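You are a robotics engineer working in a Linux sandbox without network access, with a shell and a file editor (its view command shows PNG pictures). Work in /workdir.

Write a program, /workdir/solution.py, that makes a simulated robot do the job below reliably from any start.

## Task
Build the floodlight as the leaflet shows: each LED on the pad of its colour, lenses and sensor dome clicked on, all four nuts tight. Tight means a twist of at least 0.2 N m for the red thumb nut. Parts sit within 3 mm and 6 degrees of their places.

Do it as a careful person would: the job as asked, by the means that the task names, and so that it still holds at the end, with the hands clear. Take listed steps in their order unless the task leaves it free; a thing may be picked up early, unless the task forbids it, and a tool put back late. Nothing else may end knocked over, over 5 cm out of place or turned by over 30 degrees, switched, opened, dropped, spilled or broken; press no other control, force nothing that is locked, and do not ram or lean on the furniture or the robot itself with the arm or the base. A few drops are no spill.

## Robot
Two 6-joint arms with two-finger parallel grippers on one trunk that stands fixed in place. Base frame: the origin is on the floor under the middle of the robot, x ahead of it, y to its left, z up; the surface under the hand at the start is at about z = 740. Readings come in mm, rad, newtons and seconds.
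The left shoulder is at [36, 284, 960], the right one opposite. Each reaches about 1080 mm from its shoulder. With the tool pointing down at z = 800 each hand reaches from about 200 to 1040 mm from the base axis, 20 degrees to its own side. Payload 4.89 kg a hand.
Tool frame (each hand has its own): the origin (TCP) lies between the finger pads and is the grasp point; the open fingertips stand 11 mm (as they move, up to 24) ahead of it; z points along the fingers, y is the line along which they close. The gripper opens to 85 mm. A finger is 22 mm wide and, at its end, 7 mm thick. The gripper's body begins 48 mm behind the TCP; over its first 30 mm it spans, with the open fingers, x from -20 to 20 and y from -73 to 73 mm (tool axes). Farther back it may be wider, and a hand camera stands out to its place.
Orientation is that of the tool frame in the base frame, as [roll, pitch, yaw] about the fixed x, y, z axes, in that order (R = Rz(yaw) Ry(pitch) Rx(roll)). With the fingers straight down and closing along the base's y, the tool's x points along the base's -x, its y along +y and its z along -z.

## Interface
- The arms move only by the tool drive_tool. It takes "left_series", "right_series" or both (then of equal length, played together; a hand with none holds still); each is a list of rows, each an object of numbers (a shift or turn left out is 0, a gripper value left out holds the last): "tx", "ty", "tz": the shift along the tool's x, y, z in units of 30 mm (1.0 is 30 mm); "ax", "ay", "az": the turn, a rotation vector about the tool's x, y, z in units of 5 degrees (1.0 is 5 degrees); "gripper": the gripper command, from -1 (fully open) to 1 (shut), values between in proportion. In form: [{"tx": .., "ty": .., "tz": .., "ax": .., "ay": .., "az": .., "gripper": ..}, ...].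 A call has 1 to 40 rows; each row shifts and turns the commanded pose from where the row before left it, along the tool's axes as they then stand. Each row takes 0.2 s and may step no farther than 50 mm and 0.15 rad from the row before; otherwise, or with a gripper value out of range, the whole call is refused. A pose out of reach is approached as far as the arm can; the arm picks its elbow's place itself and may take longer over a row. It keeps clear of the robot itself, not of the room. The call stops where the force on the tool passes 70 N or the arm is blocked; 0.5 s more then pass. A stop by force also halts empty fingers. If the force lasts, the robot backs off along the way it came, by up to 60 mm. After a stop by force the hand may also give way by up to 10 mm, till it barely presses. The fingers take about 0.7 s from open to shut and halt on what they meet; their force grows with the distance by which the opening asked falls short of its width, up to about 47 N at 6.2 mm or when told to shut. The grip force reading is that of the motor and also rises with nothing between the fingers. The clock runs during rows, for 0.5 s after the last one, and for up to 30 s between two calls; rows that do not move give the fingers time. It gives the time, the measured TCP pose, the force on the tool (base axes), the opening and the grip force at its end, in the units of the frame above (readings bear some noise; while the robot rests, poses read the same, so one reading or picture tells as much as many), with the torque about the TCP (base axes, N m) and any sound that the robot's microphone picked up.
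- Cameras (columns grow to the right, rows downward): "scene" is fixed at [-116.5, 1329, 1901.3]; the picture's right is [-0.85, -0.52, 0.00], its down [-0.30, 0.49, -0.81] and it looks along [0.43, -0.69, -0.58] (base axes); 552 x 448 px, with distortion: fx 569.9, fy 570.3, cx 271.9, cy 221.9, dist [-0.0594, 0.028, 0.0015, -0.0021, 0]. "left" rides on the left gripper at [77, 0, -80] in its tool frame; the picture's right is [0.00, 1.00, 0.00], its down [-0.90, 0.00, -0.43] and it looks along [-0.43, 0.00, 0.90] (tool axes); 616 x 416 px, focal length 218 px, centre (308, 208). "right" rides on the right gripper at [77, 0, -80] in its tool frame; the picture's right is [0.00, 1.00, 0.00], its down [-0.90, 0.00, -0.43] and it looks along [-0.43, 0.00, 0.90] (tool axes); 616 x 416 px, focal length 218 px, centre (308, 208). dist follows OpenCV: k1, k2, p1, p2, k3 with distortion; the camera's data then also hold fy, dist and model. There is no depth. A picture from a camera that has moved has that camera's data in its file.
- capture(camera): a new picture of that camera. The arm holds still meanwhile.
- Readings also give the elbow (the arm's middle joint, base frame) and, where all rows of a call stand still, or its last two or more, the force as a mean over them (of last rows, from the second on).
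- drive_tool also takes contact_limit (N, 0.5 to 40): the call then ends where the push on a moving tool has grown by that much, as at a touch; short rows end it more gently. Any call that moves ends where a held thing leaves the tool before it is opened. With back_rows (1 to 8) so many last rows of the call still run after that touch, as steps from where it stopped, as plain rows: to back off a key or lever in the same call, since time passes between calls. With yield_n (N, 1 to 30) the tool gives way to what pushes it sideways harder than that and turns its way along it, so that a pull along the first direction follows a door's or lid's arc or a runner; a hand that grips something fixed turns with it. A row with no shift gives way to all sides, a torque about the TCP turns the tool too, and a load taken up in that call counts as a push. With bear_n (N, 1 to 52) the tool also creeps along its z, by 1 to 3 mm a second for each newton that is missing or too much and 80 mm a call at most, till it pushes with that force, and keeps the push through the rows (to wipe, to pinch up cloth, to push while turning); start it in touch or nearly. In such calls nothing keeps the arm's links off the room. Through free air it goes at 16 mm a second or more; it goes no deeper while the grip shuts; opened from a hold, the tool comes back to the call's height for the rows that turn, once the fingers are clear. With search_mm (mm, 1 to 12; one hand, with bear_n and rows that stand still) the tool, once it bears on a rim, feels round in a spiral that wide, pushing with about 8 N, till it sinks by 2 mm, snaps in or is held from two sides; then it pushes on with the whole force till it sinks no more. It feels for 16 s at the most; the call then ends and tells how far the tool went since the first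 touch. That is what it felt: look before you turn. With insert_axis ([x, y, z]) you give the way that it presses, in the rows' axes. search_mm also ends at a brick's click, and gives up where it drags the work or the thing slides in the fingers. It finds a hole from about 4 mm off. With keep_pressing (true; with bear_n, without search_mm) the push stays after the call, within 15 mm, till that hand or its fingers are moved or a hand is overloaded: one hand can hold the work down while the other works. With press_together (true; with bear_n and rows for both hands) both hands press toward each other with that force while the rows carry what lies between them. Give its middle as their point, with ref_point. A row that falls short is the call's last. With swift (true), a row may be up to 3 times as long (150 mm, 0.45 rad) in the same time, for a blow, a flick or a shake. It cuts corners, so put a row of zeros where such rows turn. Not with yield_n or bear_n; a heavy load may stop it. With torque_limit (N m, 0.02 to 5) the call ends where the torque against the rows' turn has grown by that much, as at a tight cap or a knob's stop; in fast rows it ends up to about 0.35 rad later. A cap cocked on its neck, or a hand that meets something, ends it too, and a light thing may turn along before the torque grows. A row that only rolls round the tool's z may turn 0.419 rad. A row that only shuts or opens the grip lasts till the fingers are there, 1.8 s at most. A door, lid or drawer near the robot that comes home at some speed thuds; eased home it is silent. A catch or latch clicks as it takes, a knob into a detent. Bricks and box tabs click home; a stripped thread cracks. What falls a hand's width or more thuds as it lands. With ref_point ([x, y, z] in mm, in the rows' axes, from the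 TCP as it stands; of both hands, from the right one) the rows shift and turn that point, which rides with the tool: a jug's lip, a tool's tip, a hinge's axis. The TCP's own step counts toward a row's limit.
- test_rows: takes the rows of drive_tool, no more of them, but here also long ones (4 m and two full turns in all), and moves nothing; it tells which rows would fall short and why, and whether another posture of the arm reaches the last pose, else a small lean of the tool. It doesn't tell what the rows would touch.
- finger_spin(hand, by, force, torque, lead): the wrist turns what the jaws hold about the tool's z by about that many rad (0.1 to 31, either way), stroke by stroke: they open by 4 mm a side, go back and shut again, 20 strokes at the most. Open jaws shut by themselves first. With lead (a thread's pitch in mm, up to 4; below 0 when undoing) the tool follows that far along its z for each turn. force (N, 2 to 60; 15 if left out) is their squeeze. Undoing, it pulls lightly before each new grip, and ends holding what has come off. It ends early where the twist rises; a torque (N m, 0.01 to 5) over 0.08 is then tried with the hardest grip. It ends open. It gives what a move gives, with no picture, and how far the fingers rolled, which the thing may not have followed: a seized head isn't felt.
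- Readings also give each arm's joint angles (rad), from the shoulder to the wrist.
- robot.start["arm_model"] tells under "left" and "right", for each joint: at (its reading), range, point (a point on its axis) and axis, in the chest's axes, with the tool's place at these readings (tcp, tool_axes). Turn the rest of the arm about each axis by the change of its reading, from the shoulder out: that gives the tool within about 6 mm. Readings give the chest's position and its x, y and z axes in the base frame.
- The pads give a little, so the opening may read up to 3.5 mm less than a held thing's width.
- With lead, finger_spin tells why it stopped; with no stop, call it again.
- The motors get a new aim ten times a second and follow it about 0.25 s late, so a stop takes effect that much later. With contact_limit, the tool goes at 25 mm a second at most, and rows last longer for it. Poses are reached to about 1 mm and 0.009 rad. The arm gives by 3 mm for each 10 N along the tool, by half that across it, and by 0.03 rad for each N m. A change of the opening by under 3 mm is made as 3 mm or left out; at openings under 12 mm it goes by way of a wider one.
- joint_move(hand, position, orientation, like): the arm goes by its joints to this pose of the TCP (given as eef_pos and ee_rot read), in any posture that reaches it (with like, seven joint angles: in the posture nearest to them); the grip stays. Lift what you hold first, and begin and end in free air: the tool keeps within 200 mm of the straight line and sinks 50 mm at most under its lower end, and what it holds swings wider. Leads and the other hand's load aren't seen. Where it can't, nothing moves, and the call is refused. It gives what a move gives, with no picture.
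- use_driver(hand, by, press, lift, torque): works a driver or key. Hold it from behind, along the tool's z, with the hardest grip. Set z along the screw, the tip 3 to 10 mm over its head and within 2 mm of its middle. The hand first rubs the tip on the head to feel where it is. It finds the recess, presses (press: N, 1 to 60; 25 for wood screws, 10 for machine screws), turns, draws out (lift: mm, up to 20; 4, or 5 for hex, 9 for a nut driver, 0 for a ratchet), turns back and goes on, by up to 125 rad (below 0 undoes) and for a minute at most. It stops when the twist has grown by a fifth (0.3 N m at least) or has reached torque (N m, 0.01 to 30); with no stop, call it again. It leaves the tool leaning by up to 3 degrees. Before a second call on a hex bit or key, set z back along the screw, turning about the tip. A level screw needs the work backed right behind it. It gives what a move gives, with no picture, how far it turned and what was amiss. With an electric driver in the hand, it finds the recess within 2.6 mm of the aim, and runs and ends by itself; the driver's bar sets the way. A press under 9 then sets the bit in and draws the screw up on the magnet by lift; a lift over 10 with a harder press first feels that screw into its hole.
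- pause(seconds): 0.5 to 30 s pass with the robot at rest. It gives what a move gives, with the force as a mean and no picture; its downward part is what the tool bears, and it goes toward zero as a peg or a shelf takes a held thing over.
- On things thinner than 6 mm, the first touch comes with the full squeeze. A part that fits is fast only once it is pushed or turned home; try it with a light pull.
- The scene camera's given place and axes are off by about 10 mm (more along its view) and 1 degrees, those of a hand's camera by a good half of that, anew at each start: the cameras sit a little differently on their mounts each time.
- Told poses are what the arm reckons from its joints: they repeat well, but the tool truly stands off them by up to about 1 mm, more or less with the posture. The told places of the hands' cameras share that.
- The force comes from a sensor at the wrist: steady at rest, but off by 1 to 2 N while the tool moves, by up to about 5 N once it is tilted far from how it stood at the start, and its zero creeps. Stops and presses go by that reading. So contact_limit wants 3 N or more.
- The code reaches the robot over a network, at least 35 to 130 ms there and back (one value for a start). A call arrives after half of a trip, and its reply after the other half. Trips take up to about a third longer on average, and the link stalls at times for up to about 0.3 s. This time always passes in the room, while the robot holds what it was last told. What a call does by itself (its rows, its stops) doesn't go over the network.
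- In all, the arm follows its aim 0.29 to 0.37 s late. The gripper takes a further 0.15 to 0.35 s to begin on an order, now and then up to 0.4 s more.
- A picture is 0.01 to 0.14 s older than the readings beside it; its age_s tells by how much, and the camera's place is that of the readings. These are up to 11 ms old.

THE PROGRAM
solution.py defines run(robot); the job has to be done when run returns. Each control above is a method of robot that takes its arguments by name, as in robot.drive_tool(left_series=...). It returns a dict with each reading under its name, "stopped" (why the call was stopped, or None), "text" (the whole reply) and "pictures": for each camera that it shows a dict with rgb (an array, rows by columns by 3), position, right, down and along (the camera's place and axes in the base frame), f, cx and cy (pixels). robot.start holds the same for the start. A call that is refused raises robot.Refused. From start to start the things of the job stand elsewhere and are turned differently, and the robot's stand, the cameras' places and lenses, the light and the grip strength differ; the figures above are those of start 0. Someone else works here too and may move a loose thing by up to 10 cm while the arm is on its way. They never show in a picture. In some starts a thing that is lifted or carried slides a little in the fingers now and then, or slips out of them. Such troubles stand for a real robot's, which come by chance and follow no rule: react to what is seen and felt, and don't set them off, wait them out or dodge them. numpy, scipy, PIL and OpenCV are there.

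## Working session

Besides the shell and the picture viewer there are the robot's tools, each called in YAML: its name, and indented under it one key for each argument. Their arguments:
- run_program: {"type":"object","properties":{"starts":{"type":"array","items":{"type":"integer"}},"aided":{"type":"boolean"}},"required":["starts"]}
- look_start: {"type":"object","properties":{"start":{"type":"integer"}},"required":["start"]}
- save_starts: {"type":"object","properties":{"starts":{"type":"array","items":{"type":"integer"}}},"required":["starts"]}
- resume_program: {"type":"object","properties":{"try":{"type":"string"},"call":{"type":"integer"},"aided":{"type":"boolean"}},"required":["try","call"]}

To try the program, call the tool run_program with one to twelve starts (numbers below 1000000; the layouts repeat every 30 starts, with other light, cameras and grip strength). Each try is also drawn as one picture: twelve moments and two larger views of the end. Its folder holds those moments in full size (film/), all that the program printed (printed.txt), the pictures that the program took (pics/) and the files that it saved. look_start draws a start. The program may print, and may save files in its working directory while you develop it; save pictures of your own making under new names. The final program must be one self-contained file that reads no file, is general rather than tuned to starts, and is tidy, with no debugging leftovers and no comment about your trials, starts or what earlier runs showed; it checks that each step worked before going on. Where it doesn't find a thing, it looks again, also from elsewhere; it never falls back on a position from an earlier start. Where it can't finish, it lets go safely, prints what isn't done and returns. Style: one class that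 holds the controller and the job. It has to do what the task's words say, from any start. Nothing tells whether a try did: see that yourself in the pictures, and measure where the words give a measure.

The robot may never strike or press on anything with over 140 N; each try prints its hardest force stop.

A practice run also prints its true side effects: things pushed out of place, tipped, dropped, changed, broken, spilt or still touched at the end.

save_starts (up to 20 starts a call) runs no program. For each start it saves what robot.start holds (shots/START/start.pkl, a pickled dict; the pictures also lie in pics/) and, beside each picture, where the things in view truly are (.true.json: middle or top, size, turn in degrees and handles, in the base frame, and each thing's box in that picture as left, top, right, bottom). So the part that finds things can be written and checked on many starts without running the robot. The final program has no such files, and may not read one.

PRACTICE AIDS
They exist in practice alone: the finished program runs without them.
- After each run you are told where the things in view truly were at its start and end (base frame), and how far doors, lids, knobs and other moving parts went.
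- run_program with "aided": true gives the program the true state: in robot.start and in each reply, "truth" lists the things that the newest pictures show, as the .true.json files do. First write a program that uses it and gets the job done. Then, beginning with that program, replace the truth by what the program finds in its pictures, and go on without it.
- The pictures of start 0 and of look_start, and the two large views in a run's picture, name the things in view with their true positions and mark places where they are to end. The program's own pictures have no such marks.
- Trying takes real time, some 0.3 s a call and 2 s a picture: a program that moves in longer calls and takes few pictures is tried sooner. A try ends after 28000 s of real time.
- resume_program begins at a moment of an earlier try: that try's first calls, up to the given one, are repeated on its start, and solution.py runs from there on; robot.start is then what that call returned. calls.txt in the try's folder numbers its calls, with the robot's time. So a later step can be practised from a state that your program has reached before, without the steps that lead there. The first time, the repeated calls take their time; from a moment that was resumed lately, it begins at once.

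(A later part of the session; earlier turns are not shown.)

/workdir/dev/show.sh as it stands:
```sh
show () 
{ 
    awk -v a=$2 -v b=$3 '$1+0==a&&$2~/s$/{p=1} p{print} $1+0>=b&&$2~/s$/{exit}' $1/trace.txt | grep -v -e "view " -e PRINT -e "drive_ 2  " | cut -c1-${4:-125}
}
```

run_program:
  starts: [153,154,149,145,142,137,141,146]
  aided: true

```text
start 153: the program ran to its end; ended at 2778 s after 1130 calls; force stops 0; side effects: none; picture: runs/026_start153/film.png
truly, at the start (base frame, mm): warm flood led middle [787.0, -116.0, 746.0], turned 126.0 degrees; flood reflector middle [656.0, 23.0, 756.0], turned -47.0 degrees; cool flood led middle [871.0, 423.0, 746.0], turned 137.0 degrees; flood reflector middle [987.0, 91.0, 756.0], turned 47.0 degrees; warm flood led middle [604.0, 113.0, 746.0], turned 152.0 degrees; flood reflector middle [983.0, 434.0, 756.0], turned -115.0 degrees; cool flood led middle [597.0, -144.0, 746.0], turned -13.0 degrees; flood reflector middle [682.0, 165.0, 756.0], turned -67.0 degrees; floodlight shell middle [907.0, 239.0, 763.0], turned -96.0 degrees; floodlight front middle [932.0, -207.0, 748.0], turned -90.0 degrees; flood lens middle [688.0, -228.0, 745.0], turned -30.0 degrees; red thumb nut middle [642.0, 290.0, 747.0], turned -59.0 degrees; flood lens middle [972.0, -362.0, 745.0], turned -141.0 degrees; red thumb nut middle [762.0, 452.0, 747.0], turned 70.0 degrees; flood lens middle [714.0, -66.0, 745.0], turned 177.0 degrees; red thumb nut middle [704.0, -129.0, 747.0], turned -114.0 degrees
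truly, at the end (base frame, mm): warm flood led middle [778.0, 52.0, 776.0], turned 180.0 degrees; flood reflector middle [850.0, -19.0, 791.0], turned -23.0 degrees; cool flood led middle [778.0, -20.0, 776.0], turned 90.0 degrees; flood reflector middle [778.0, 52.0, 791.0], turned 92.0 degrees; flood reflector middle [778.0, -21.0, 791.0], turned -159.0 degrees; flood reflector middle [850.0, 52.0, 791.0], turned -61.0 degrees; floodlight shell middle [814.0, 16.0, 793.0], turned -90.0 degrees; floodlight front middle [814.0, 16.0, 824.0], turned -91.0 degrees; flood lens middle [850.0, 52.0, 810.0], turned 13.0 degrees; red thumb nut middle [882.0, 84.0, 827.0], turned -77.0 degrees; flood lens middle [778.0, 52.0, 810.0], turned -133.0 degrees; red thumb nut middle [746.0, 84.0, 827.0], turned 30.0 degrees; flood lens middle [850.0, -19.0, 810.0], turned -161.0 degrees; red thumb nut middle [882.0, -52.0, 827.0], turned -146.0 degrees; flood lens middle [778.0, -21.0, 810.0], turned 0.0 degrees; red thumb nut middle [746.0, -52.0, 827.0], turned -108.0 degrees
The floodlight is built.
calls 1130 sim 2778 s real 2678 s retries 10

start 154: the program ran to its end; ended at 4211 s after 1846 calls; force stops 0; side effects: none; picture: runs/026_start154/film.png
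truly, at the start (base frame, mm): warm flood led middle [838.0, 18.0, 746.0], turned 19.0 degrees; flood reflector middle [434.0, 55.0, 756.0], turned -108.0 degrees; cool flood led middle [574.0, 213.0, 746.0], turned 95.0 degrees; flood reflector middle [628.0, 503.0, 756.0], turned -66.0 degrees; warm flood led middle [608.0, -126.0, 746.0], turned -123.0 degrees; flood reflector middle [402.0, 202.0, 756.0], turned 99.0 degrees; cool flood led middle [383.0, -91.0, 746.0], turned -158.0 degrees; flood reflector middle [537.0, 111.0, 756.0], turned 80.0 degrees; floodlight shell middle [720.0, 286.0, 763.0], turned -92.0 degrees; floodlight front middle [764.0, -189.0, 748.0], turned -82.0 degrees; flood lens middle [536.0, 18.0, 745.0], turned 70.0 degrees; red thumb nut middle [603.0, 374.0, 747.0], turned 176.0 degrees; flood lens middle [500.0, -234.0, 745.0], turned -8.0 degrees; red thumb nut middle [784.0, 432.0, 747.0], turned 9.0 degrees; flood lens middle [843.0, -458.0, 745.0], turned -54.0 degrees; red thumb nut middle [600.0, -432.0, 747.0], turned 76.0 degrees
truly, at the end (base frame, mm): warm flood led middle [736.0, -22.0, 776.0], turned 0.0 degrees; flood reflector middle [736.0, 50.0, 791.0], turned -77.0 degrees; cool flood led middle [736.0, 50.0, 776.0], turned 90.0 degrees; flood reflector middle [664.0, 50.0, 791.0], turned 173.0 degrees; warm flood led middle [664.0, 50.0, 776.0], turned -180.0 degrees; flood reflector middle [664.0, -22.0, 791.0], turned 114.0 degrees; cool flood led middle [664.0, -21.0, 776.0], turned -180.0 degrees; flood reflector middle [736.0, -22.0, 791.0], turned 43.0 degrees; floodlight shell middle [700.0, 14.0, 793.0], turned -90.0 degrees; floodlight front middle [700.0, 15.0, 824.0], turned -90.0 degrees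; flood lens middle [736.0, -22.0, 810.0], turned 40.0 degrees; red thumb nut middle [768.0, 83.0, 827.0], turned -154.0 degrees; flood lens middle [664.0, -22.0, 810.0], turned -26.0 degrees; red thumb nut middle [632.0, -54.0, 827.0], turned 29.0 degrees; flood lens middle [664.0, 50.0, 810.0], turned -17.0 degrees; red thumb nut middle [632.0, 82.0, 827.0], turned 83.0 degrees
The floodlight is built.
calls 1846 sim 4211 s real 3757 s retries 19

start 149: the program ran to its end; ended at 3732 s after 1613 calls; force stops 0; side effects: none; picture: runs/026_start149/film.png
truly, at the start (base frame, mm): warm flood led middle [605.0, -25.0, 746.0], turned 40.0 degrees; flood reflector middle [719.0, 231.0, 756.0], turned -50.0 degrees; cool flood led middle [915.0, 380.0, 746.0], turned 52.0 degrees; flood reflector middle [581.0, 224.0, 756.0], turned 163.0 degrees; warm flood led middle [571.0, -117.0, 746.0], turned 109.0 degrees; flood reflector middle [678.0, 318.0, 756.0], turned -95.0 degrees; cool flood led middle [645.0, 82.0, 746.0], turned 87.0 degrees; flood reflector middle [487.0, 46.0, 756.0], turned 101.0 degrees; floodlight shell middle [880.0, 224.0, 763.0], turned -101.0 degrees; floodlight front middle [895.0, -215.0, 748.0], turned -90.0 degrees; flood lens middle [704.0, -120.0, 745.0], turned -79.0 degrees; red thumb nut middle [740.0, 323.0, 747.0], turned 34.0 degrees; flood lens middle [721.0, -300.0, 745.0], turned -77.0 degrees; red thumb nut middle [740.0, 384.0, 747.0], turned 60.0 degrees; flood lens middle [573.0, -402.0, 745.0], turned -133.0 degrees; red thumb nut middle [1027.0, -349.0, 747.0], turned -39.0 degrees
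truly, at the end (base frame, mm): flood reflector middle [835.0, -21.0, 791.0], turned -46.0 degrees; cool flood led middle [764.0, -21.0, 776.0], turned -1.0 degrees; flood reflector middle [837.0, 50.0, 791.0], turned 170.0 degrees; flood reflector middle [764.0, 52.0, 791.0], turned -11.0 degrees; flood reflector middle [763.0, -21.0, 791.0], turned 98.0 degrees; floodlight shell middle [800.0, 15.0, 793.0], turned 179.0 degrees; floodlight front middle [800.0, 16.0, 824.0], turned -91.0 degrees; flood lens middle [835.0, -21.0, 810.0], turned -98.0 degrees; red thumb nut middle [868.0, 82.0, 827.0], turned 25.0 degrees; flood lens middle [837.0, 50.0, 810.0], turned -97.0 degrees; red thumb nut middle [731.0, -52.0, 827.0], turned 35.0 degrees; flood lens middle [764.0, 52.0, 810.0], turned -34.0 degrees; red thumb nut middle [732.0, 84.0, 827.0], turned -58.0 degrees; flood lens middle [763.0, -21.0, 810.0], turned 94.0 degrees; red thumb nut middle [867.0, -54.0, 827.0], turned -95.0 degrees; sensor dome middle [800.0, 16.0, 832.0], turned 45.0 degrees
The floodlight is built.
calls 1613 sim 3732 s real 3379 s retries 19

start 145: the program ran to its end; ended at 1709 s after 835 calls; force stops 0; side effects: none; picture: runs/026_start145/film.png
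truly, at the start (base frame, mm): warm flood led middle [513.0, 20.0, 746.0], turned 108.0 degrees; flood reflector middle [718.0, 286.0, 756.0], turned -73.0 degrees; cool flood led middle [584.0, 127.0, 746.0], turned -3.0 degrees; flood reflector middle [646.0, 45.0, 756.0], turned 11.0 degrees; warm flood led middle [931.0, 3.0, 746.0], turned 95.0 degrees; flood reflector middle [638.0, 196.0, 756.0], turned 177.0 degrees; cool flood led middle [672.0, -136.0, 746.0], turned 0.0 degrees; flood reflector middle [855.0, 354.0, 756.0], turned -35.0 degrees; floodlight shell middle [880.0, 178.0, 763.0], turned -89.0 degrees; floodlight front middle [844.0, -262.0, 748.0], turned -134.0 degrees; flood lens middle [670.0, -280.0, 745.0], turned 167.0 degrees; red thumb nut middle [707.0, 418.0, 747.0], turned -150.0 degrees; flood lens middle [773.0, -432.0, 745.0], turned 66.0 degrees; red thumb nut middle [945.0, 55.0, 747.0], turned 7.0 degrees; flood lens middle [618.0, -58.0, 745.0], turned -111.0 degrees; red thumb nut middle [906.0, -497.0, 747.0], turned 17.0 degrees
truly, at the end (base frame, mm): warm flood led middle [836.0, -71.0, 776.0], turned 90.0 degrees; flood reflector middle [718.0, 286.0, 756.0], turned -73.0 degrees; cool flood led middle [764.0, -71.0, 776.0], turned 0.0 degrees; flood reflector middle [646.0, 45.0, 756.0], turned 11.0 degrees; warm flood led middle [931.0, 3.0, 746.0], turned 95.0 degrees; flood reflector middle [638.0, 196.0, 756.0], turned 177.0 degrees; cool flood led middle [836.0, 1.0, 776.0], turned 0.0 degrees; flood reflector middle [855.0, 354.0, 756.0], turned -35.0 degrees; floodlight shell middle [880.0, 178.0, 763.0], turned -89.0 degrees; floodlight front middle [844.0, -262.0, 748.0], turned -134.0 degrees; flood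 lens middle [670.0, -280.0, 745.0], turned 167.0 degrees; red thumb nut middle [707.0, 418.0, 747.0], turned -150.0 degrees; flood lens middle [773.0, -432.0, 745.0], turned 66.0 degrees; red thumb nut middle [851.0, 150.0, 747.0], turned -31.0 degrees; flood lens middle [618.0, -58.0, 745.0], turned -111.0 degrees; red thumb nut middle [656.0, -404.0, 747.0], turned 93.0 degrees
Stopped: the step failed each time. Not fitted: warm, reflector, reflector, reflector, reflector, lens, lens, lens, lens, shell, front, nut, nut, nut, nut, dome.
calls 835 sim 1709 s real 1222 s retries 13

start 142: the program ran to its end; ended at 2919 s after 1249 calls; force stops 0; side effects: none; picture: runs/026_start142/film.png
truly, at the start (base frame, mm): warm flood led middle [937.0, 47.0, 746.0], turned -131.0 degrees; flood reflector middle [578.0, 126.0, 756.0], turned -157.0 degrees; cool flood led middle [665.0, 53.0, 746.0], turned 56.0 degrees; flood reflector middle [692.0, 154.0, 756.0], turned 117.0 degrees; warm flood led middle [701.0, -276.0, 746.0], turned 61.0 degrees; flood reflector middle [676.0, 249.0, 756.0], turned -82.0 degrees; cool flood led middle [529.0, -302.0, 746.0], turned 24.0 degrees; flood reflector middle [771.0, 442.0, 756.0], turned 33.0 degrees; floodlight shell middle [860.0, 289.0, 763.0], turned -1.0 degrees; floodlight front middle [895.0, -215.0, 748.0], turned -90.0 degrees; flood lens middle [565.0, -91.0, 745.0], turned -135.0 degrees; red thumb nut middle [922.0, 142.0, 747.0], turned 91.0 degrees; flood lens middle [737.0, -199.0, 745.0], turned -165.0 degrees; red thumb nut middle [689.0, 378.0, 747.0], turned 139.0 degrees; flood lens middle [802.0, -445.0, 745.0], turned 140.0 degrees; red thumb nut middle [649.0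, -95.0, 747.0], turned 122.0 degrees
truly, at the end (base frame, mm): warm flood led middle [764.0, 51.0, 776.0], turned 90.0 degrees; flood reflector middle [837.0, -21.0, 791.0], turned 155.0 degrees; flood reflector middle [764.0, -20.0, 791.0], turned 41.0 degrees; flood reflector middle [836.0, 51.0, 791.0], turned -64.0 degrees; cool flood led middle [764.0, -20.0, 776.0], turned 0.0 degrees; flood reflector middle [763.0, 51.0, 791.0], turned 19.0 degrees; floodlight shell middle [800.0, 16.0, 793.0], turned -90.0 degrees; floodlight front middle [800.0, 16.0, 824.0], turned -90.0 degrees; flood lens middle [836.0, 51.0, 810.0], turned -157.0 degrees; red thumb nut middle [732.0, 83.0, 827.0], turned 73.0 degrees; flood lens middle [837.0, -21.0, 810.0], turned -169.0 degrees; red thumb nut middle [868.0, 84.0, 827.0], turned 116.0 degrees; flood lens middle [764.0, -20.0, 810.0], turned -136.0 degrees; red thumb nut middle [868.0, -52.0, 827.0], turned 101.0 degrees; flood lens middle [763.0, 51.0, 810.0], turned 38.0 degrees; red thumb nut middle [732.0, -53.0, 827.0], turned -12.0 degrees
The floodlight is built.
calls 1249 sim 2919 s real 2741 s retries 12

start 137: the program ran to its end; ended at 2780 s after 1111 calls; force stops 0; side effects: none; picture: runs/026_start137/film.png
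truly, at the start (base frame, mm): warm flood led middle [757.0, -248.0, 746.0], turned 67.0 degrees; flood reflector middle [724.0, 110.0, 756.0], turned 147.0 degrees; cool flood led middle [587.0, -101.0, 746.0], turned -83.0 degrees; flood reflector middle [489.0, 179.0, 756.0], turned -87.0 degrees; warm flood led middle [933.0, 96.0, 746.0], turned 145.0 degrees; flood reflector middle [732.0, 401.0, 756.0], turned 178.0 degrees; cool flood led middle [494.0, -284.0, 746.0], turned 81.0 degrees; flood reflector middle [578.0, 103.0, 756.0], turned -65.0 degrees; floodlight shell middle [902.0, 317.0, 763.0], turned -21.0 degrees; floodlight front middle [889.0, -286.0, 748.0], turned -87.0 degrees; flood lens middle [680.0, -166.0, 745.0], turned 96.0 degrees; red thumb nut middle [941.0, -6.0, 747.0], turned 136.0 degrees; flood lens middle [900.0, -513.0, 745.0], turned 28.0 degrees; red thumb nut middle [670.0, 195.0, 747.0], turned 43.0 degrees; flood lens middle [613.0, -426.0, 745.0], turned 8.0 degrees; red thumb nut middle [770.0, -429.0, 747.0], turned 116.0 degrees
truly, at the end (base frame, mm): warm flood led middle [836.0, -71.0, 776.0], turned 90.0 degrees; flood reflector middle [836.0, -72.0, 791.0], turned 110.0 degrees; flood reflector middle [764.0, -71.0, 791.0], turned -72.0 degrees; warm flood led middle [764.0, 1.0, 776.0], turned 90.0 degrees; flood reflector middle [765.0, 1.0, 791.0], turned 172.0 degrees; cool flood led middle [764.0, -71.0, 776.0], turned 90.0 degrees; flood reflector middle [836.0, 1.0, 791.0], turned -103.0 degrees; floodlight shell middle [800.0, -35.0, 793.0], turned -90.0 degrees; floodlight front middle [800.0, -35.0, 824.0], turned -90.0 degrees; flood lens middle [836.0, -72.0, 810.0], turned 88.0 degrees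; red thumb nut middle [732.0, -103.0, 827.0], turned -150.0 degrees; flood lens middle [765.0, 1.0, 810.0], turned 97.0 degrees; red thumb nut middle [868.0, 33.0, 827.0], turned 36.0 degrees; flood lens middle [764.0, -71.0, 810.0], turned 23.0 degrees; red thumb nut middle [732.0, 33.0, 827.0], turned -10.0 degrees; flood lens middle [836.0, 1.0, 810.0], turned -156.0 degrees
The floodlight is built.
calls 1111 sim 2780 s real 2688 s retries 13

start 141: the program ran to its end; ended at 2909 s after 1212 calls; force stops 0; side effects: none; picture: runs/026_start141/film.png
truly, at the start (base frame, mm): warm flood led middle [676.0, -125.0, 746.0], turned -145.0 degrees; flood reflector middle [533.0, 255.0, 756.0], turned 70.0 degrees; cool flood led middle [606.0, 352.0, 746.0], turned 176.0 degrees; flood reflector middle [600.0, 109.0, 756.0], turned -12.0 degrees; warm flood led middle [554.0, -102.0, 746.0], turned 18.0 degrees; flood reflector middle [850.0, 146.0, 756.0], turned 7.0 degrees; cool flood led middle [555.0, -264.0, 746.0], turned -46.0 degrees; flood reflector middle [816.0, 453.0, 756.0], turned 161.0 degrees; floodlight shell middle [824.0, 285.0, 763.0], turned -91.0 degrees; floodlight front middle [845.0, -215.0, 748.0], turned -90.0 degrees; flood lens middle [892.0, -81.0, 745.0], turned 156.0 degrees; red thumb nut middle [475.0, 160.0, 747.0], turned 120.0 degrees; flood lens middle [654.0, -409.0, 745.0], turned -5.0 degrees; red thumb nut middle [662.0, 242.0, 747.0], turned 1.0 degrees; flood lens middle [789.0, -368.0, 745.0], turned 70.0 degrees; red thumb nut middle [679.0, -302.0, 747.0], turned 45.0 degrees
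truly, at the end (base frame, mm): flood reflector middle [714.0, -20.0, 791.0], turned 70.0 degrees; flood reflector middle [786.0, -21.0, 791.0], turned 3.0 degrees; flood reflector middle [787.0, 51.0, 791.0], turned -31.0 degrees; flood reflector middle [714.0, 52.0, 791.0], turned 146.0 degrees; floodlight shell middle [750.0, 15.0, 793.0], turned -90.0 degrees; floodlight front middle [750.0, 15.0, 824.0], turned -90.0 degrees; flood lens middle [714.0, 52.0, 810.0], turned 141.0 degrees; red thumb nut middle [818.0, 83.0, 827.0], turned 121.0 degrees; flood lens middle [714.0, -20.0, 810.0], turned 4.0 degrees; red thumb nut middle [818.0, -53.0, 827.0], turned -7.0 degrees; flood lens middle [787.0, 51.0, 810.0], turned 79.0 degrees; red thumb nut middle [682.0, 83.0, 827.0], turned 18.0 degrees; flood lens middle [786.0, -21.0, 810.0], turned 161.0 degrees; red thumb nut middle [682.0, -53.0, 827.0], turned -171.0 degrees; sensor dome middle [750.0, 15.0, 832.0], turned 18.0 degrees
The floodlight is built.
calls 1212 sim 2909 s real 2776 s retries 12

start 146: the program ran to its end; ended at 3516 s after 1623 calls; force stops 0; side effects: none; picture: runs/026_start146/film.png
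truly, at the start (base frame, mm): warm flood led middle [808.0, -124.0, 746.0], turned 161.0 degrees; flood reflector middle [572.0, -8.0, 756.0], turned -98.0 degrees; cool flood led middle [547.0, 158.0, 746.0], turned 96.0 degrees; flood reflector middle [884.0, 509.0, 756.0], turned 122.0 degrees; warm flood led middle [702.0, 153.0, 746.0], turned 115.0 degrees; flood reflector middle [975.0, 420.0, 756.0], turned 148.0 degrees; cool flood led middle [656.0, -178.0, 746.0], turned -84.0 degrees; flood reflector middle [894.0, 415.0, 756.0], turned -106.0 degrees; floodlight shell middle [918.0, 242.0, 763.0], turned -105.0 degrees; floodlight front middle [945.0, -215.0, 748.0], turned -90.0 degrees; flood lens middle [611.0, -331.0, 745.0], turned 125.0 degrees; red thumb nut middle [737.0, 325.0, 747.0], turned -92.0 degrees; flood lens middle [689.0, -17.0, 745.0], turned 150.0 degrees; red thumb nut middle [677.0, 313.0, 747.0], turned -24.0 degrees; flood lens middle [772.0, -200.0, 745.0], turned 115.0 degrees; red thumb nut middle [817.0, -454.0, 747.0], turned -121.0 degrees
truly, at the end (base frame, mm): warm flood led middle [852.0, -20.0, 776.0], turned -180.0 degrees; flood reflector middle [851.0, -20.0, 791.0], turned -68.0 degrees; cool flood led middle [852.0, 51.0, 776.0], turned -180.0 degrees; flood reflector middle [748.0, 14.0, 789.0], turned 61.0 degrees; warm flood led middle [780.0, 52.0, 776.0], turned -180.0 degrees; flood reflector middle [781.0, 52.0, 791.0], turned 142.0 degrees; cool flood led middle [780.0, -20.0, 776.0], turned -90.0 degrees; flood reflector middle [853.0, 51.0, 791.0], turned -112.0 degrees; floodlight shell middle [918.0, 242.0, 763.0], turned -105.0 degrees; floodlight front middle [945.0, -215.0, 748.0],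 turned -90.0 degrees; flood lens middle [611.0, -331.0, 745.0], turned 125.0 degrees; red thumb nut middle [737.0, 325.0, 747.0], turned -92.0 degrees; flood lens middle [851.0, -20.0, 810.0], turned 167.0 degrees; red thumb nut middle [677.0, 313.0, 747.0], turned -24.0 degrees; flood lens middle [853.0, 51.0, 810.0], turned 153.0 degrees; red thumb nut middle [810.0, -406.0, 747.0], turned -68.0 degrees
Stopped: the step failed each time. Not fitted: reflector, lens, lens, shell, front, nut, nut, nut, nut, dome.
calls 1623 sim 3516 s real 2486 s retries 17
```

```bash
cd /workdir/dev; python odd.py 026 | cut -c1-620; . ./show.sh; cd ../runs; grep -n -m2 -B7 "! pick the fingers" 026_start145/trace.txt | grep -v "view " | cut -c1-150; grep "> pick" 026_start145/trace.txt | tail -n 6
```

```text
026_start137 inj 11 real 0: stock missing {'warm': 1}; stock missing {'lens': 1}
026_start141 inj 10 real 0: pick fingers met something on way to lens; stock missing {'lens': 1} x2; stock missing {'front': 1}; 229:dome t0 z-0 s8; 246:dome t0 z-0 s16; 251:dome t0 z-0 s9; 256:dome t0 z-0 s15
026_start142 inj 11 real 0: stock missing {'lens': 1}
026_start145 inj 3 real 0: stock missing {'nut': 1}; make_room ; push_aside; make_room no hand can take warm; make_room ; push_aside; make_room no hand can take warm; stock missing {'warm': 1}; make_room ; push_aside; make_room no hand can take warm; make_room ; push_aside; make_room no hand can take warm; stock missing {'warm': 1}; make_room ; push_aside; make_room no hand can take warm; make_room ; push_aside; make_room no hand can take warm; stock missing {'warm': 1}; make_room ; push_aside; make_room no hand can take warm; make_room ; push_aside; make_room no hand can take warm; stock missing {'warm': 1}; mak
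026_start146 inj 9 real 0: pick nut is not where it was; stock missing {'nut': 1}; bring a reflector has to be fitted anew; stock missing {'reflector': 1}; 250:refl t48 z49 s9; 267:refl t47 z50 s16; 287:refl t47 z49 s10; 292:refl t45 z49 s9; 297:refl t46 z49 s10; 302:refl t46 z49 s12; pick fingers did not close on reflector; 308:refl t46 z49 s12; 325:refl t46 z49 s10; 330:refl t45 z49 s10; 335:refl t46 z49 s9; 340:refl t46 z49 s9; 345:refl t46 z49 s13; 355:refl t45 z49 s10; 360:refl t46 z49 s9; pick fingers did not close on reflector; stock missing {'reflector': 1}; 383:refl t47 z49 s10; 400:refl t48 z49 s13; 405
026_start149 inj 16 real 0: stock missing {'reflector': 1}; stock missing {'lens': 1}
026_start153 inj 9 real 0: 70:refl t77 z56 s9; 87:refl t78 z57 s14; 97:refl t77 z57 s8; 102:refl t77 z56 s13; stock missing {'lens': 1}
026_start154 inj 13 real 1: 95:refl t76 z57 s13; 112:refl t77 z57 s12; 117:refl t75 z57 s10; 122:refl t76 z56 s13; 127:refl t73 z60 s8 WRONG; 132:refl t77 z56 s8; 173:refl t37 z49 s17; 190:refl t38 z49 s16; 195:refl t37 z49 s13; 200:refl t38 z50 s14; 205:refl t36 z49 s11; 210:refl t37 z49 s17; 298:lens t139 z20 s34 WRONG; stock missing {'nut': 1}
> pick ('right', 'nut', [887.17, -429.51, 765.93, 1.18, 0.0], 40.0, 5.9, -0.0)
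> pick ('right', 'nut', [666.91, -405.8, 764.25, -0.13, -0.9], 40.0, 26.2, 1.57)
> pick ('right', 'nut', [667.05, -433.44, 764.25, -0.0, -0.9], 40.0, 29.3, 1.57)
> pick ('right', 'warm', [514.31, 19.9, 768.62, 0.3, 0.0], 50.0, 11.8, 0.0)
> pick ('right', 'cool', [672.24, -136.21, 768.62, -0.02, 0.0], 50.0, 11.8, 0.0)
> pick ('left', 'cool', [584.7, 127.42, 768.62, -0.06, 0.0], 50.0, 11.8, 0.0)
```

```bash
cd /workdir/dev && wc -l p?.py && cat p1.py
```

```text
  393 p1.py
  120 p2.py
  224 p3.py
  299 p4.py
  366 p5.py
  368 p6.py
 1770 total
"""Builds the floodlight of the leaflet with two arms and their hand cameras.

Lengths are in mm, angles in rad. A part's place is the middle of its underside.
A pose of the tool is (x, y, z, yaw, lean); the line along which the fingers close stays level.
"""
from collections import Counter
from types import SimpleNamespace as Record

import cv2
import numpy as np
from scipy.ndimage import maximum_filter1d, uniform_filter1d
from scipy.optimize import least_squares
from scipy.spatial.transform import Rotation

SIDE = {"left": 1.0, "right": -1.0}
UP = np.array([0.0, 0.0, 1.0])
CORNERS = np.array([(-1.0, -1.0), (1.0, -1.0), (1.0, 1.0), (-1.0, 1.0)])
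QUARTER = np.pi / 2

# The base, with heights over the table.
PLATE_HALF, PLATE_TOP, LIP_INSIDE = 85.0, 30.0, 76.5
PAD_PITCH, PAD_HALF = 36.0, 16.0
STUD_PITCH, STUD_TOP, THREAD_TOP, THREAD_PITCH = 68.0, 92.0, 86.3, 1.0
LEAFLET_WIDTH, LEAFLET_DEPTH, LEAFLET_SLOPE = 420.0, 150.0, np.tan(np.radians(60))


# ---------------------------------------------------------------- geometry

def turn(vector):
    return Rotation.from_rotvec(vector).as_matrix()


def about_z(angle):
    return turn(np.multiply.outer(angle, UP))


def wrap(angle, period=2 * np.pi):
    return (angle + period / 2) % period - period / 2


def unit(vectors):
    return vectors / np.linalg.norm(vectors, axis=-1, keepdims=True)


def tool_axes(yaw, lean):
    """Fingers down; a positive lean swings them away from the camera's side."""
    return about_z(yaw) @ turn(np.multiply.outer(lean, [0.0, -1.0, 0.0])) @ np.diag([-1.0, 1.0, -1.0])


def tip_length(opening):
    """How far the fingertips stand ahead of the TCP."""
    return np.sqrt(53.7 ** 2 - (opening / 2 - 7.0) ** 2) - 29.4


def ring(radius, *heights, middle=(0.0, 0.0)):
    angles = np.arange(48) * np.pi / 24
    circle = middle + radius * np.c_[np.cos(angles), np.sin(angles)]
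    return np.array([(x, y, z) for z in heights for x, y in circle])


def square(half, *heights):
    return np.array([(x, y, z) for z in heights for x, y in CORNERS * half])


def box(xs, ys, zs):
    return np.array([(x, y, z) for x in xs for y in ys for z in zs], float)


def lathe(*profile, square=False, middle=(0.0, 0.0)):
    """The mesh of a round or square body. Its profile runs from the underside round the outside to the top,
    as (half width, height, whether the band up to the next point has the part's looks)."""
    halves, heights, marked = np.array(profile, float).T
    outline = ring(1, 0)[::2]
    outline /= np.linalg.norm(outline, np.inf if square else 2, axis=1, keepdims=True)
    return Record(points=halves[:, None, None] * outline + heights[:, None, None] * UP + [*middle, 0],
                  marked=marked[:-1, None] > 0)


def axes_of(thing):
    """A thing stands upright at its yaw, unless it is a stray with axes of its own."""
    return thing.axes if hasattr(thing, "axes") else about_z(thing.yaw)


def placed(points, thing):
    """Points of a thing's own frame in the robot's frame."""
    return thing.place + points @ axes_of(thing).T


def changed(record, **changes):
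    return Record(**{**vars(record), **changes})


# ---------------------------------------------------------------- the parts

def led(colour):
    tint, other = ("bluer", "redder") if colour == "cool" else ("redder", "bluer")
    return Record(count=2, half=18.0, square=True, height=12.0, width=36.0, waist=6.0, tips=5.5, probe=14.0,
                  level=12.0, zones=[(colour, 13, 17.5), ("not " + colour, 28, 32)],
                  edges=[(square(18.3, 7, 12), colour)], seated=[(square(18, 11), tint), (ring(12, 11), other)],
                  looks=colour,
                  meshes=[lathe((0, 0, 0), (18, 0, 0), (18, 4, 1), (18, 12, 1), (11, 12, 0), square=True),
                          lathe((11, 12, 0), (0, 12, 0))])


WINDOWS = [ring(22, 3, middle=middle) for middle in CORNERS * PAD_PITCH]
WALLS = [box((-84, 84), (81, 84), (0, 46)) @ about_z(k * QUARTER) for k in range(4)]
RIM = [(ring(25, 25, 32), "light"), (ring(22.5, 32), "dark")]

# half, square, height: the outline. width, waist, tips: what the fingers hold, its height and that of their tips.
# probe: the opening with which the fingertips feel the top. zones: what lies how far from the middle
# as seen from above at the level. edges: convex bodies, each with the shade that is stronger inside.
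# patches: convex bodies from the bottom up that have the part's looks (1) or not (0).
# tilts: the angles, in degrees, at which it comes to rest on the table.
KINDS = {
    "shell": Record(count=1, half=84.0, square=True, height=46.0, width=3.0, waist=32.0, tips=28.0, probe=0.0,
                    level=46.0, zones=[("dark", 81, 84), ("not dark", 0, 45), ("not dark", 104, 110)],
                    edges=[(square(84, 0, 46), "slate")],
                    looks="dark", meshes=[lathe((84, 0, 1), (84, 46, 1), (81, 46, 1), (81, 0, 0), square=True)]),
    "front": Record(count=1, half=86.0, square=True, height=17.0, width=20.0, waist=10.0, tips=5.0, probe=0.0,
                    level=3.0, zones=[("dark", 62, 84), ("not dark", 22, 50), ("not dark", 90, 96)],
                    edges=[(square(86, 0, 3), "dark")] + [(window, "light") for window in WINDOWS],
                    looks="dark",
                    meshes=[lathe((86, 3, 1), (62, 3, 0), square=True), lathe((10, 3, 0), (10, 17, 0), (0, 17, 0)),
                            *(lathe((22, 3, 0), (0, 3, 0), middle=middle) for middle in CORNERS * PAD_PITCH)]),
    "cool": led("cool"),
    "warm": led("warm"),
    "nut": Record(count=4, half=13.0, square=False, height=14.0, width=26.0, waist=9.5, tips=3.5, probe=10.0,
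                  level=11.0, zones=[("red", 4, 11), ("not red", 19, 24)],
                  edges=[(ring(12.1, 5, 14), "red"), (ring(3.2, 14), "dark")],
                  looks="red",
                  meshes=[lathe((3, 0, 1), (7, 0, 1), (7, 5, 1), (12.5, 5, 1), (12.5, 14, 1), (3, 14, 0))]),
    "lens": Record(count=4, half=25.0, square=False, height=11.0, width=50.0, waist=7.0, tips=4.0, probe=38.0,
                   level=11.0, zones=[("dark", 20, 24), ("not dark", 0, 14), ("not dark", 30, 34)],
                   edges=[(ring(24.8, 3, 11), "dark")],
                   looks="narrow",
                   meshes=[lathe((22, 0, 1), (22, 3, 1), (24.7, 3, 1), (24.7, 11, 1), (19, 9.5, 0), (19.6, 1, 0))]),
    "reflector": Record(count=4, half=25.0, square=False, height=32.0, width=50.0, waist=28.5, tips=22.0, probe=38.0,
                        level=32.0, zones=[("grey", 12, 23), ("not dark", 12, 23), ("not grey", 31, 36)],
                        edges=RIM, seated=RIM + 2 * [(ring(8, 4), "dark")],
                        looks="shiny",
                        meshes=[lathe((0, 0, 1), (11.5, 0, 1), (11.5, 7, 0), (25, 25, 1), (25, 32, 1), (22.5, 32, 1),
                                      (0, 32, 0))]),
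    "dome": Record(count=1, half=15.0, square=False, height=24.0, width=30.0, waist=7.0, tips=4.0, probe=0.0,
                   level=16.0, zones=[("white", 0, 11), ("not grey", 21, 26)],
                   edges=[(np.r_[ring(15, 0, 19), ring(8, 22.7)], "light")], looks="white",
                   meshes=[lathe((10, 0, 1), (15, 0, 1), (14.8, 19, 1), (0, 24, 0))]),
}


# seat: the height of a fitted part. entry: how much higher it has to be to move sideways.
# loose: the most by which it is higher once it has found its way in, but is not yet made fast.
SEATS = {
    "cool": Record(seat=30.0, entry=9.0, loose=1.3),
    "warm": Record(seat=30.0, entry=9.0, loose=1.3),
    "reflector": Record(seat=35.0, entry=12.0, loose=2.0),
    "lens": Record(seat=64.0, entry=8.0, loose=2.2),
    "shell": Record(seat=30.0, entry=70.0, loose=3.5),
    "front": Record(seat=76.0, entry=23.0, loose=3.0),
    "nut": Record(seat=79.7, entry=17.0, loose=8.0),
    "dome": Record(seat=80.5, entry=17.0, loose=3.0),
}
HOME = 1.6  # the most by which a fitted part's top is felt too high
LEDS, CLICKING, LARGE = ("cool", "warm"), ("lens", "dome"), ("shell", "front")


def moved(edges, middle, height=0.0):
    return [(body + [*middle, height], name) for body, name in edges]


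def seated_edges(name):
    """The edges of a part as it looks on the base."""
    return getattr(KINDS[name], "seated", KINDS[name].edges)


def fitted_edges(name):
    return moved(seated_edges(name), (0, 0), SEATS[name].seat)


def leaflet_slots(pads):
    """The places of the parts, step by step as in the leaflet; 'under' is what an empty one looks like."""
    stacks, studs, middle = CORNERS * PAD_PITCH, CORNERS * STUD_PITCH, np.zeros((1, 2))
    stud = [(ring(3, 80, STUD_TOP - 0.5), "light")]
    steps = [(pads, stacks, [[(square(PAD_HALF, PLATE_TOP), colour)] for colour in pads]),
             (["reflector"] * 4, stacks, [fitted_edges(colour) for colour in pads]),
             (["lens"] * 4, stacks, [fitted_edges("reflector")] * 4),
             (["shell"], middle, [sum((moved(fitted_edges("lens"), m) for m in stacks), [])]),
             (["front"], middle, [sum((moved(stud, m) for m in studs), [])]),
             (["nut"] * 4, studs, [stud] * 4),
             (["dome"], middle, [[(ring(9.8, 90.5, 92.7), "light")]])]
    return [Record(step=step, kind=name, middle=place, under=under, done=False, doubted=False)
            for step, columns in enumerate(steps) for name, place, under in zip(*columns)]


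def bodies(part):
    """Convex pieces that make up a part."""
    kind = KINDS[part.kind]
    if part.kind == "shell":
        return WALLS
    if part.kind == "front":
        return [square(kind.half, 0, 3), ring(10, 3, kind.height)]
    return [(square if kind.square else ring)(kind.half, 0, kind.height)]


def surface(name):
    return np.concatenate([mesh.points.reshape(-1, 3) for mesh in KINDS[name].meshes])


def is_stray(part):
    return hasattr(part, "axes")


def base_bodies():
    return [square(PLATE_HALF, 0, PLATE_TOP + 5)] + [ring(3, PLATE_TOP, STUD_TOP, middle=m)
                                                     for m in CORNERS * STUD_PITCH]


def leaflet_body(leaflet, table):
    foot = box([leaflet.x], leaflet.ys, [table])
    return np.r_[foot, foot + [LEAFLET_DEPTH, 0, 0], foot + [LEAFLET_DEPTH, 0, LEAFLET_DEPTH * LEAFLET_SLOPE]]


# ---------------------------------------------------------------- pictures

def gripper_bodies(opening):
    """Convex pieces of the gripper that its camera sees, in tool axes."""
    tip, half = tip_length(opening), opening / 2
    pieces = [box((-20, 20), (-30, 30), (-46, -80))]
    for s in (-1, 1):
        pieces.append(box((-11, 11), (s * half, s * (half + 7.5)), (tip, tip - 38)))
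        pieces.append(box((-8, 8), (s * half, s * (half + 14)), (tip - 6, tip - 38)))
        pieces.append(np.r_[box((-17, 17), (s * (half - 1), s * (half + 27)), (tip - 37, tip - 48)),
                            box((-20, 20), (s * 5, s * 78), (-62, -80))])
    return pieces


def make_view(picture, hand, tcp, axes, opening):
    """A hand camera's picture, its colours divided by the table's."""
    told = np.array([picture["right"], picture["down"], picture["along"]], float).T
    rgb = picture["rgb"].astype(np.float32)
    r, g, b = rgb[:240:2, ::2].reshape(-1, 3).T
    beige = (r > 0.93 * g) & (r < 1.45 * g) & (b < 0.93 * g) & (b > 0.6 * g) & (g > 50)
    table = np.median(np.c_[r, g, b][beige] if beige.sum() > 500 else rgb.reshape(-1, 3), axis=0)
    return Record(colour=(rgb / table).astype(np.float32), told_axes=Rotation.from_matrix(told).as_matrix(),
                  told_place=np.array(picture["position"], float), focal=picture["f"],
                  centre=np.array([picture["cx"] - 0.5, picture["cy"] - 0.5]),
                  hand=hand, tcp=tcp, tool=axes, opening=opening)


def camera_pose(view, mount):
    """True axes and place of a camera, given the error of its mount."""
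    return view.told_axes @ turn(mount[3:]), view.told_place + view.told_axes @ mount[:3]


def project(view, points):
    local = (points - view.place) @ view.axes
    return local[..., :2] / np.maximum(local[..., 2:], 1.0) * view.focal + view.centre


def paint_out(view, points, grow=2, filled=True):
    """Marks the pixels behind a convex body, or only along its outline, as useless."""
    hull = cv2.convexHull(np.round(project(view, points)).astype(np.int32))
    cv2.polylines(view.clear, [hull], True, 0, 2 * grow + 1)
    if filled:
        cv2.fillConvexPoly(view.clear, hull, 0)


def masked(views, pieces, filled=True):
    """Copies of views in which convex bodies are painted out."""
    views = [changed(view, clear=view.clear.copy()) for view in views]
    for view in views:
        for piece in pieces:
            paint_out(view, piece, filled=filled)
    return views


def register(view, mount, grow=2):
    """Gives a view its true camera pose and the mask of what the gripper hides."""
    view.axes, view.place = camera_pose(view, mount)
    view.clear = np.ones(view.colour.shape[:2], np.uint8)
    for piece in gripper_bodies(view.opening):
        paint_out(view, view.tcp + piece @ view.tool.T, grow)
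    return view


def flatten(view, xs, ys, height):
    """The view laid on a level plane, and where that is valid."""
    grid = np.stack([*np.meshgrid(xs, ys, indexing="ij"), np.full((len(xs), len(ys)), height)], -1)
    u, v = np.moveaxis(project(view, grid).astype(np.float32), -1, 0)
    colour = cv2.remap(view.colour, u, v, cv2.INTER_LINEAR, borderMode=cv2.BORDER_REPLICATE)
    return colour, cv2.remap(view.clear, u, v, cv2.INTER_NEAREST) > 0


def blurred(image, sigma):
    return cv2.GaussianBlur(image, (0, 0), sigma)


def shade(colour, name):
    """How strongly each pixel has the named shade."""
    r, g, b = np.moveaxis(colour, -1, 0)
    if name in ("light", "dark"):
        return np.log(b + 0.3) * (0.5 if name == "light" else -0.5)
    if name == "slate":
        return 1.5 * shade(colour, "cool") - 0.5 * np.log(r + 0.3)
    if name in ("bluer", "redder"):
        return (b - r) * (0.35 if name == "bluer" else -0.35)
    return {"cool": b - r, "warm": r - b, "red": r - g}[name] / (r + g + b + 0.3)


def has(colour, name):
    """Which pixels belong to the named class."""
    if name.startswith("not "):
        return ~has(colour, name[4:])
    r, g, b = np.moveaxis(colour, -1, 0)
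    cool = shade(colour, "cool")
    return {"cool": lambda: cool > 0.2,
            "warm": lambda: (cool < -0.17) & (g > 0.45 * r),
            "red": lambda: (g < 0.45 * r) & (r > 0.3),
            "dark": lambda: (np.maximum(r, b) < 0.6) & (g > 0.6 * r),
            "grey": lambda: (cool > 0.028) & (cool < 0.2),
            "white": lambda: (cool > 0.028) & (cool < 0.2) & (b > 1.0),
            "shiny": lambda: blurred(np.abs(np.log((b + 0.3) / blurred(b + 0.3, 2))), 2) > 0.05,
            "narrow": lambda: has(colour, "dark") & (
                cv2.morphologyEx(np.log(blurred(g, 0.7) + 0.15), cv2.MORPH_BLACKHAT, np.ones((21, 21))) > 0.15),
            "table": lambda: (np.abs(cool) < 0.028) & (g > 0.5)}[name]()


# ---------------------------------------------------------------- calibration on the base's pads

def pad_middles(base):
    return placed(np.c_[CORNERS * PAD_PITCH, np.full(4, PLATE_TOP)], base)


def find_pads(view, middle, span):
    """The best square of two warm and two cool pads near a place on the table."""
    step = 2.0
    xs, ys = (np.arange(c - span - 70, c + span + 70, step) for c in middle[:2])
    colour, valid = flatten(view, xs, ys, middle[2] + PLATE_TOP)
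    tint = cv2.blur(shade(colour, "warm") * valid, (15, 15))
    best = Record(score=0.0)
    for yaw in np.radians(np.arange(-45, 45, 5)):
        shifts = np.round(CORNERS * PAD_PITCH @ about_z(yaw)[:2, :2].T / step).astype(int)
        pads = np.sort([np.roll(tint, -shift, (0, 1)) for shift in shifts], axis=0)
        score = np.minimum(-pads[1], pads[2])
        i, j = np.unravel_index(score.argmax(), score.shape)
        if score[i, j] > best.score:
            best = Record(score=score[i, j], place=np.array([xs[i], ys[j], middle[2]]), yaw=yaw)
    return best if best.score > 0.15 else None


def sight_pads(view, base):
    """(index, pixel, warm) for each pad that a view shows whole."""
    step, sightings = 0.5, []
    offsets = np.arange(-40, 40.1, step)
    for index, (x, y, z) in enumerate(pad_middles(base)):
        colour, valid = flatten(view, x + offsets, y + offsets, z)
        tint = colour[..., 0] - colour[..., 2]
        inner, outer = np.median(tint[70:91, 70:91]), np.median(tint)
        _, labels, stats, middles = cv2.connectedComponentsWithStats(
            ((tint - (inner + outer) / 2) * np.sign(inner - outer) > 0).astype(np.uint8))
        blob = labels[80, 80]
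        whole = valid[cv2.dilate((labels == blob).astype(np.uint8), np.ones((7, 7))) > 0].all()
        if blob and whole and abs(np.sqrt(stats[blob, 4]) * step - 2 * PAD_HALF) < 2.5:
            dy, dx = offsets[0] + middles[blob] * step
            sightings.append((index, project(view, np.array([x + dx, y + dy, z])), inner > outer))
    return sightings


def calibrate(views, base, table=None):
    """Error of a camera's mount and the base's pose, from its pads as seen from several sides."""
    def misses(v):
        pads = pad_middles(Record(place=v[6:9], yaw=v[9]))
        out = [v[:3] / 60, v[3:6] * 10, [0.0 if table is None else (v[8] - table) * 5]]
        for view, sightings in zip(views, seen):
            view.axes, view.place = camera_pose(view, v[:6])
            out += [project(view, pads[index]) - pixel for index, pixel, _ in sightings]
        return np.concatenate(out)

    values = np.r_[np.zeros(6), base.place, base.yaw]
    seen = []
    for view in views:
        guess = find_pads(register(view, values[:6], 12), base.place, 50)
        if guess:
            guess.yaw = base.yaw
        seen.append(sight_pads(view, guess) if guess else [])
    for _ in range(3):
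        fit = least_squares(misses, values, loss="soft_l1", f_scale=0.3, x_scale="jac")
        values = fit.x
        base = Record(place=values[6:9], yaw=values[9], mount=values[:6])
        seen = [sight_pads(register(view, base.mount), base) for view in views]
    votes = [sum(1 if warm else -1 for i, _, warm in sum(seen, []) if i == index) for index in range(4)]
    base.pads = ["warm" if vote > 0 else "cool" for vote in votes]
    sound = sum(len(s) >= 2 for s in seen) >= 5 and np.percentile(np.abs(fit.fun), 90) < 0.6
    return base if sound and base.pads.count("warm") == 2 else None
```

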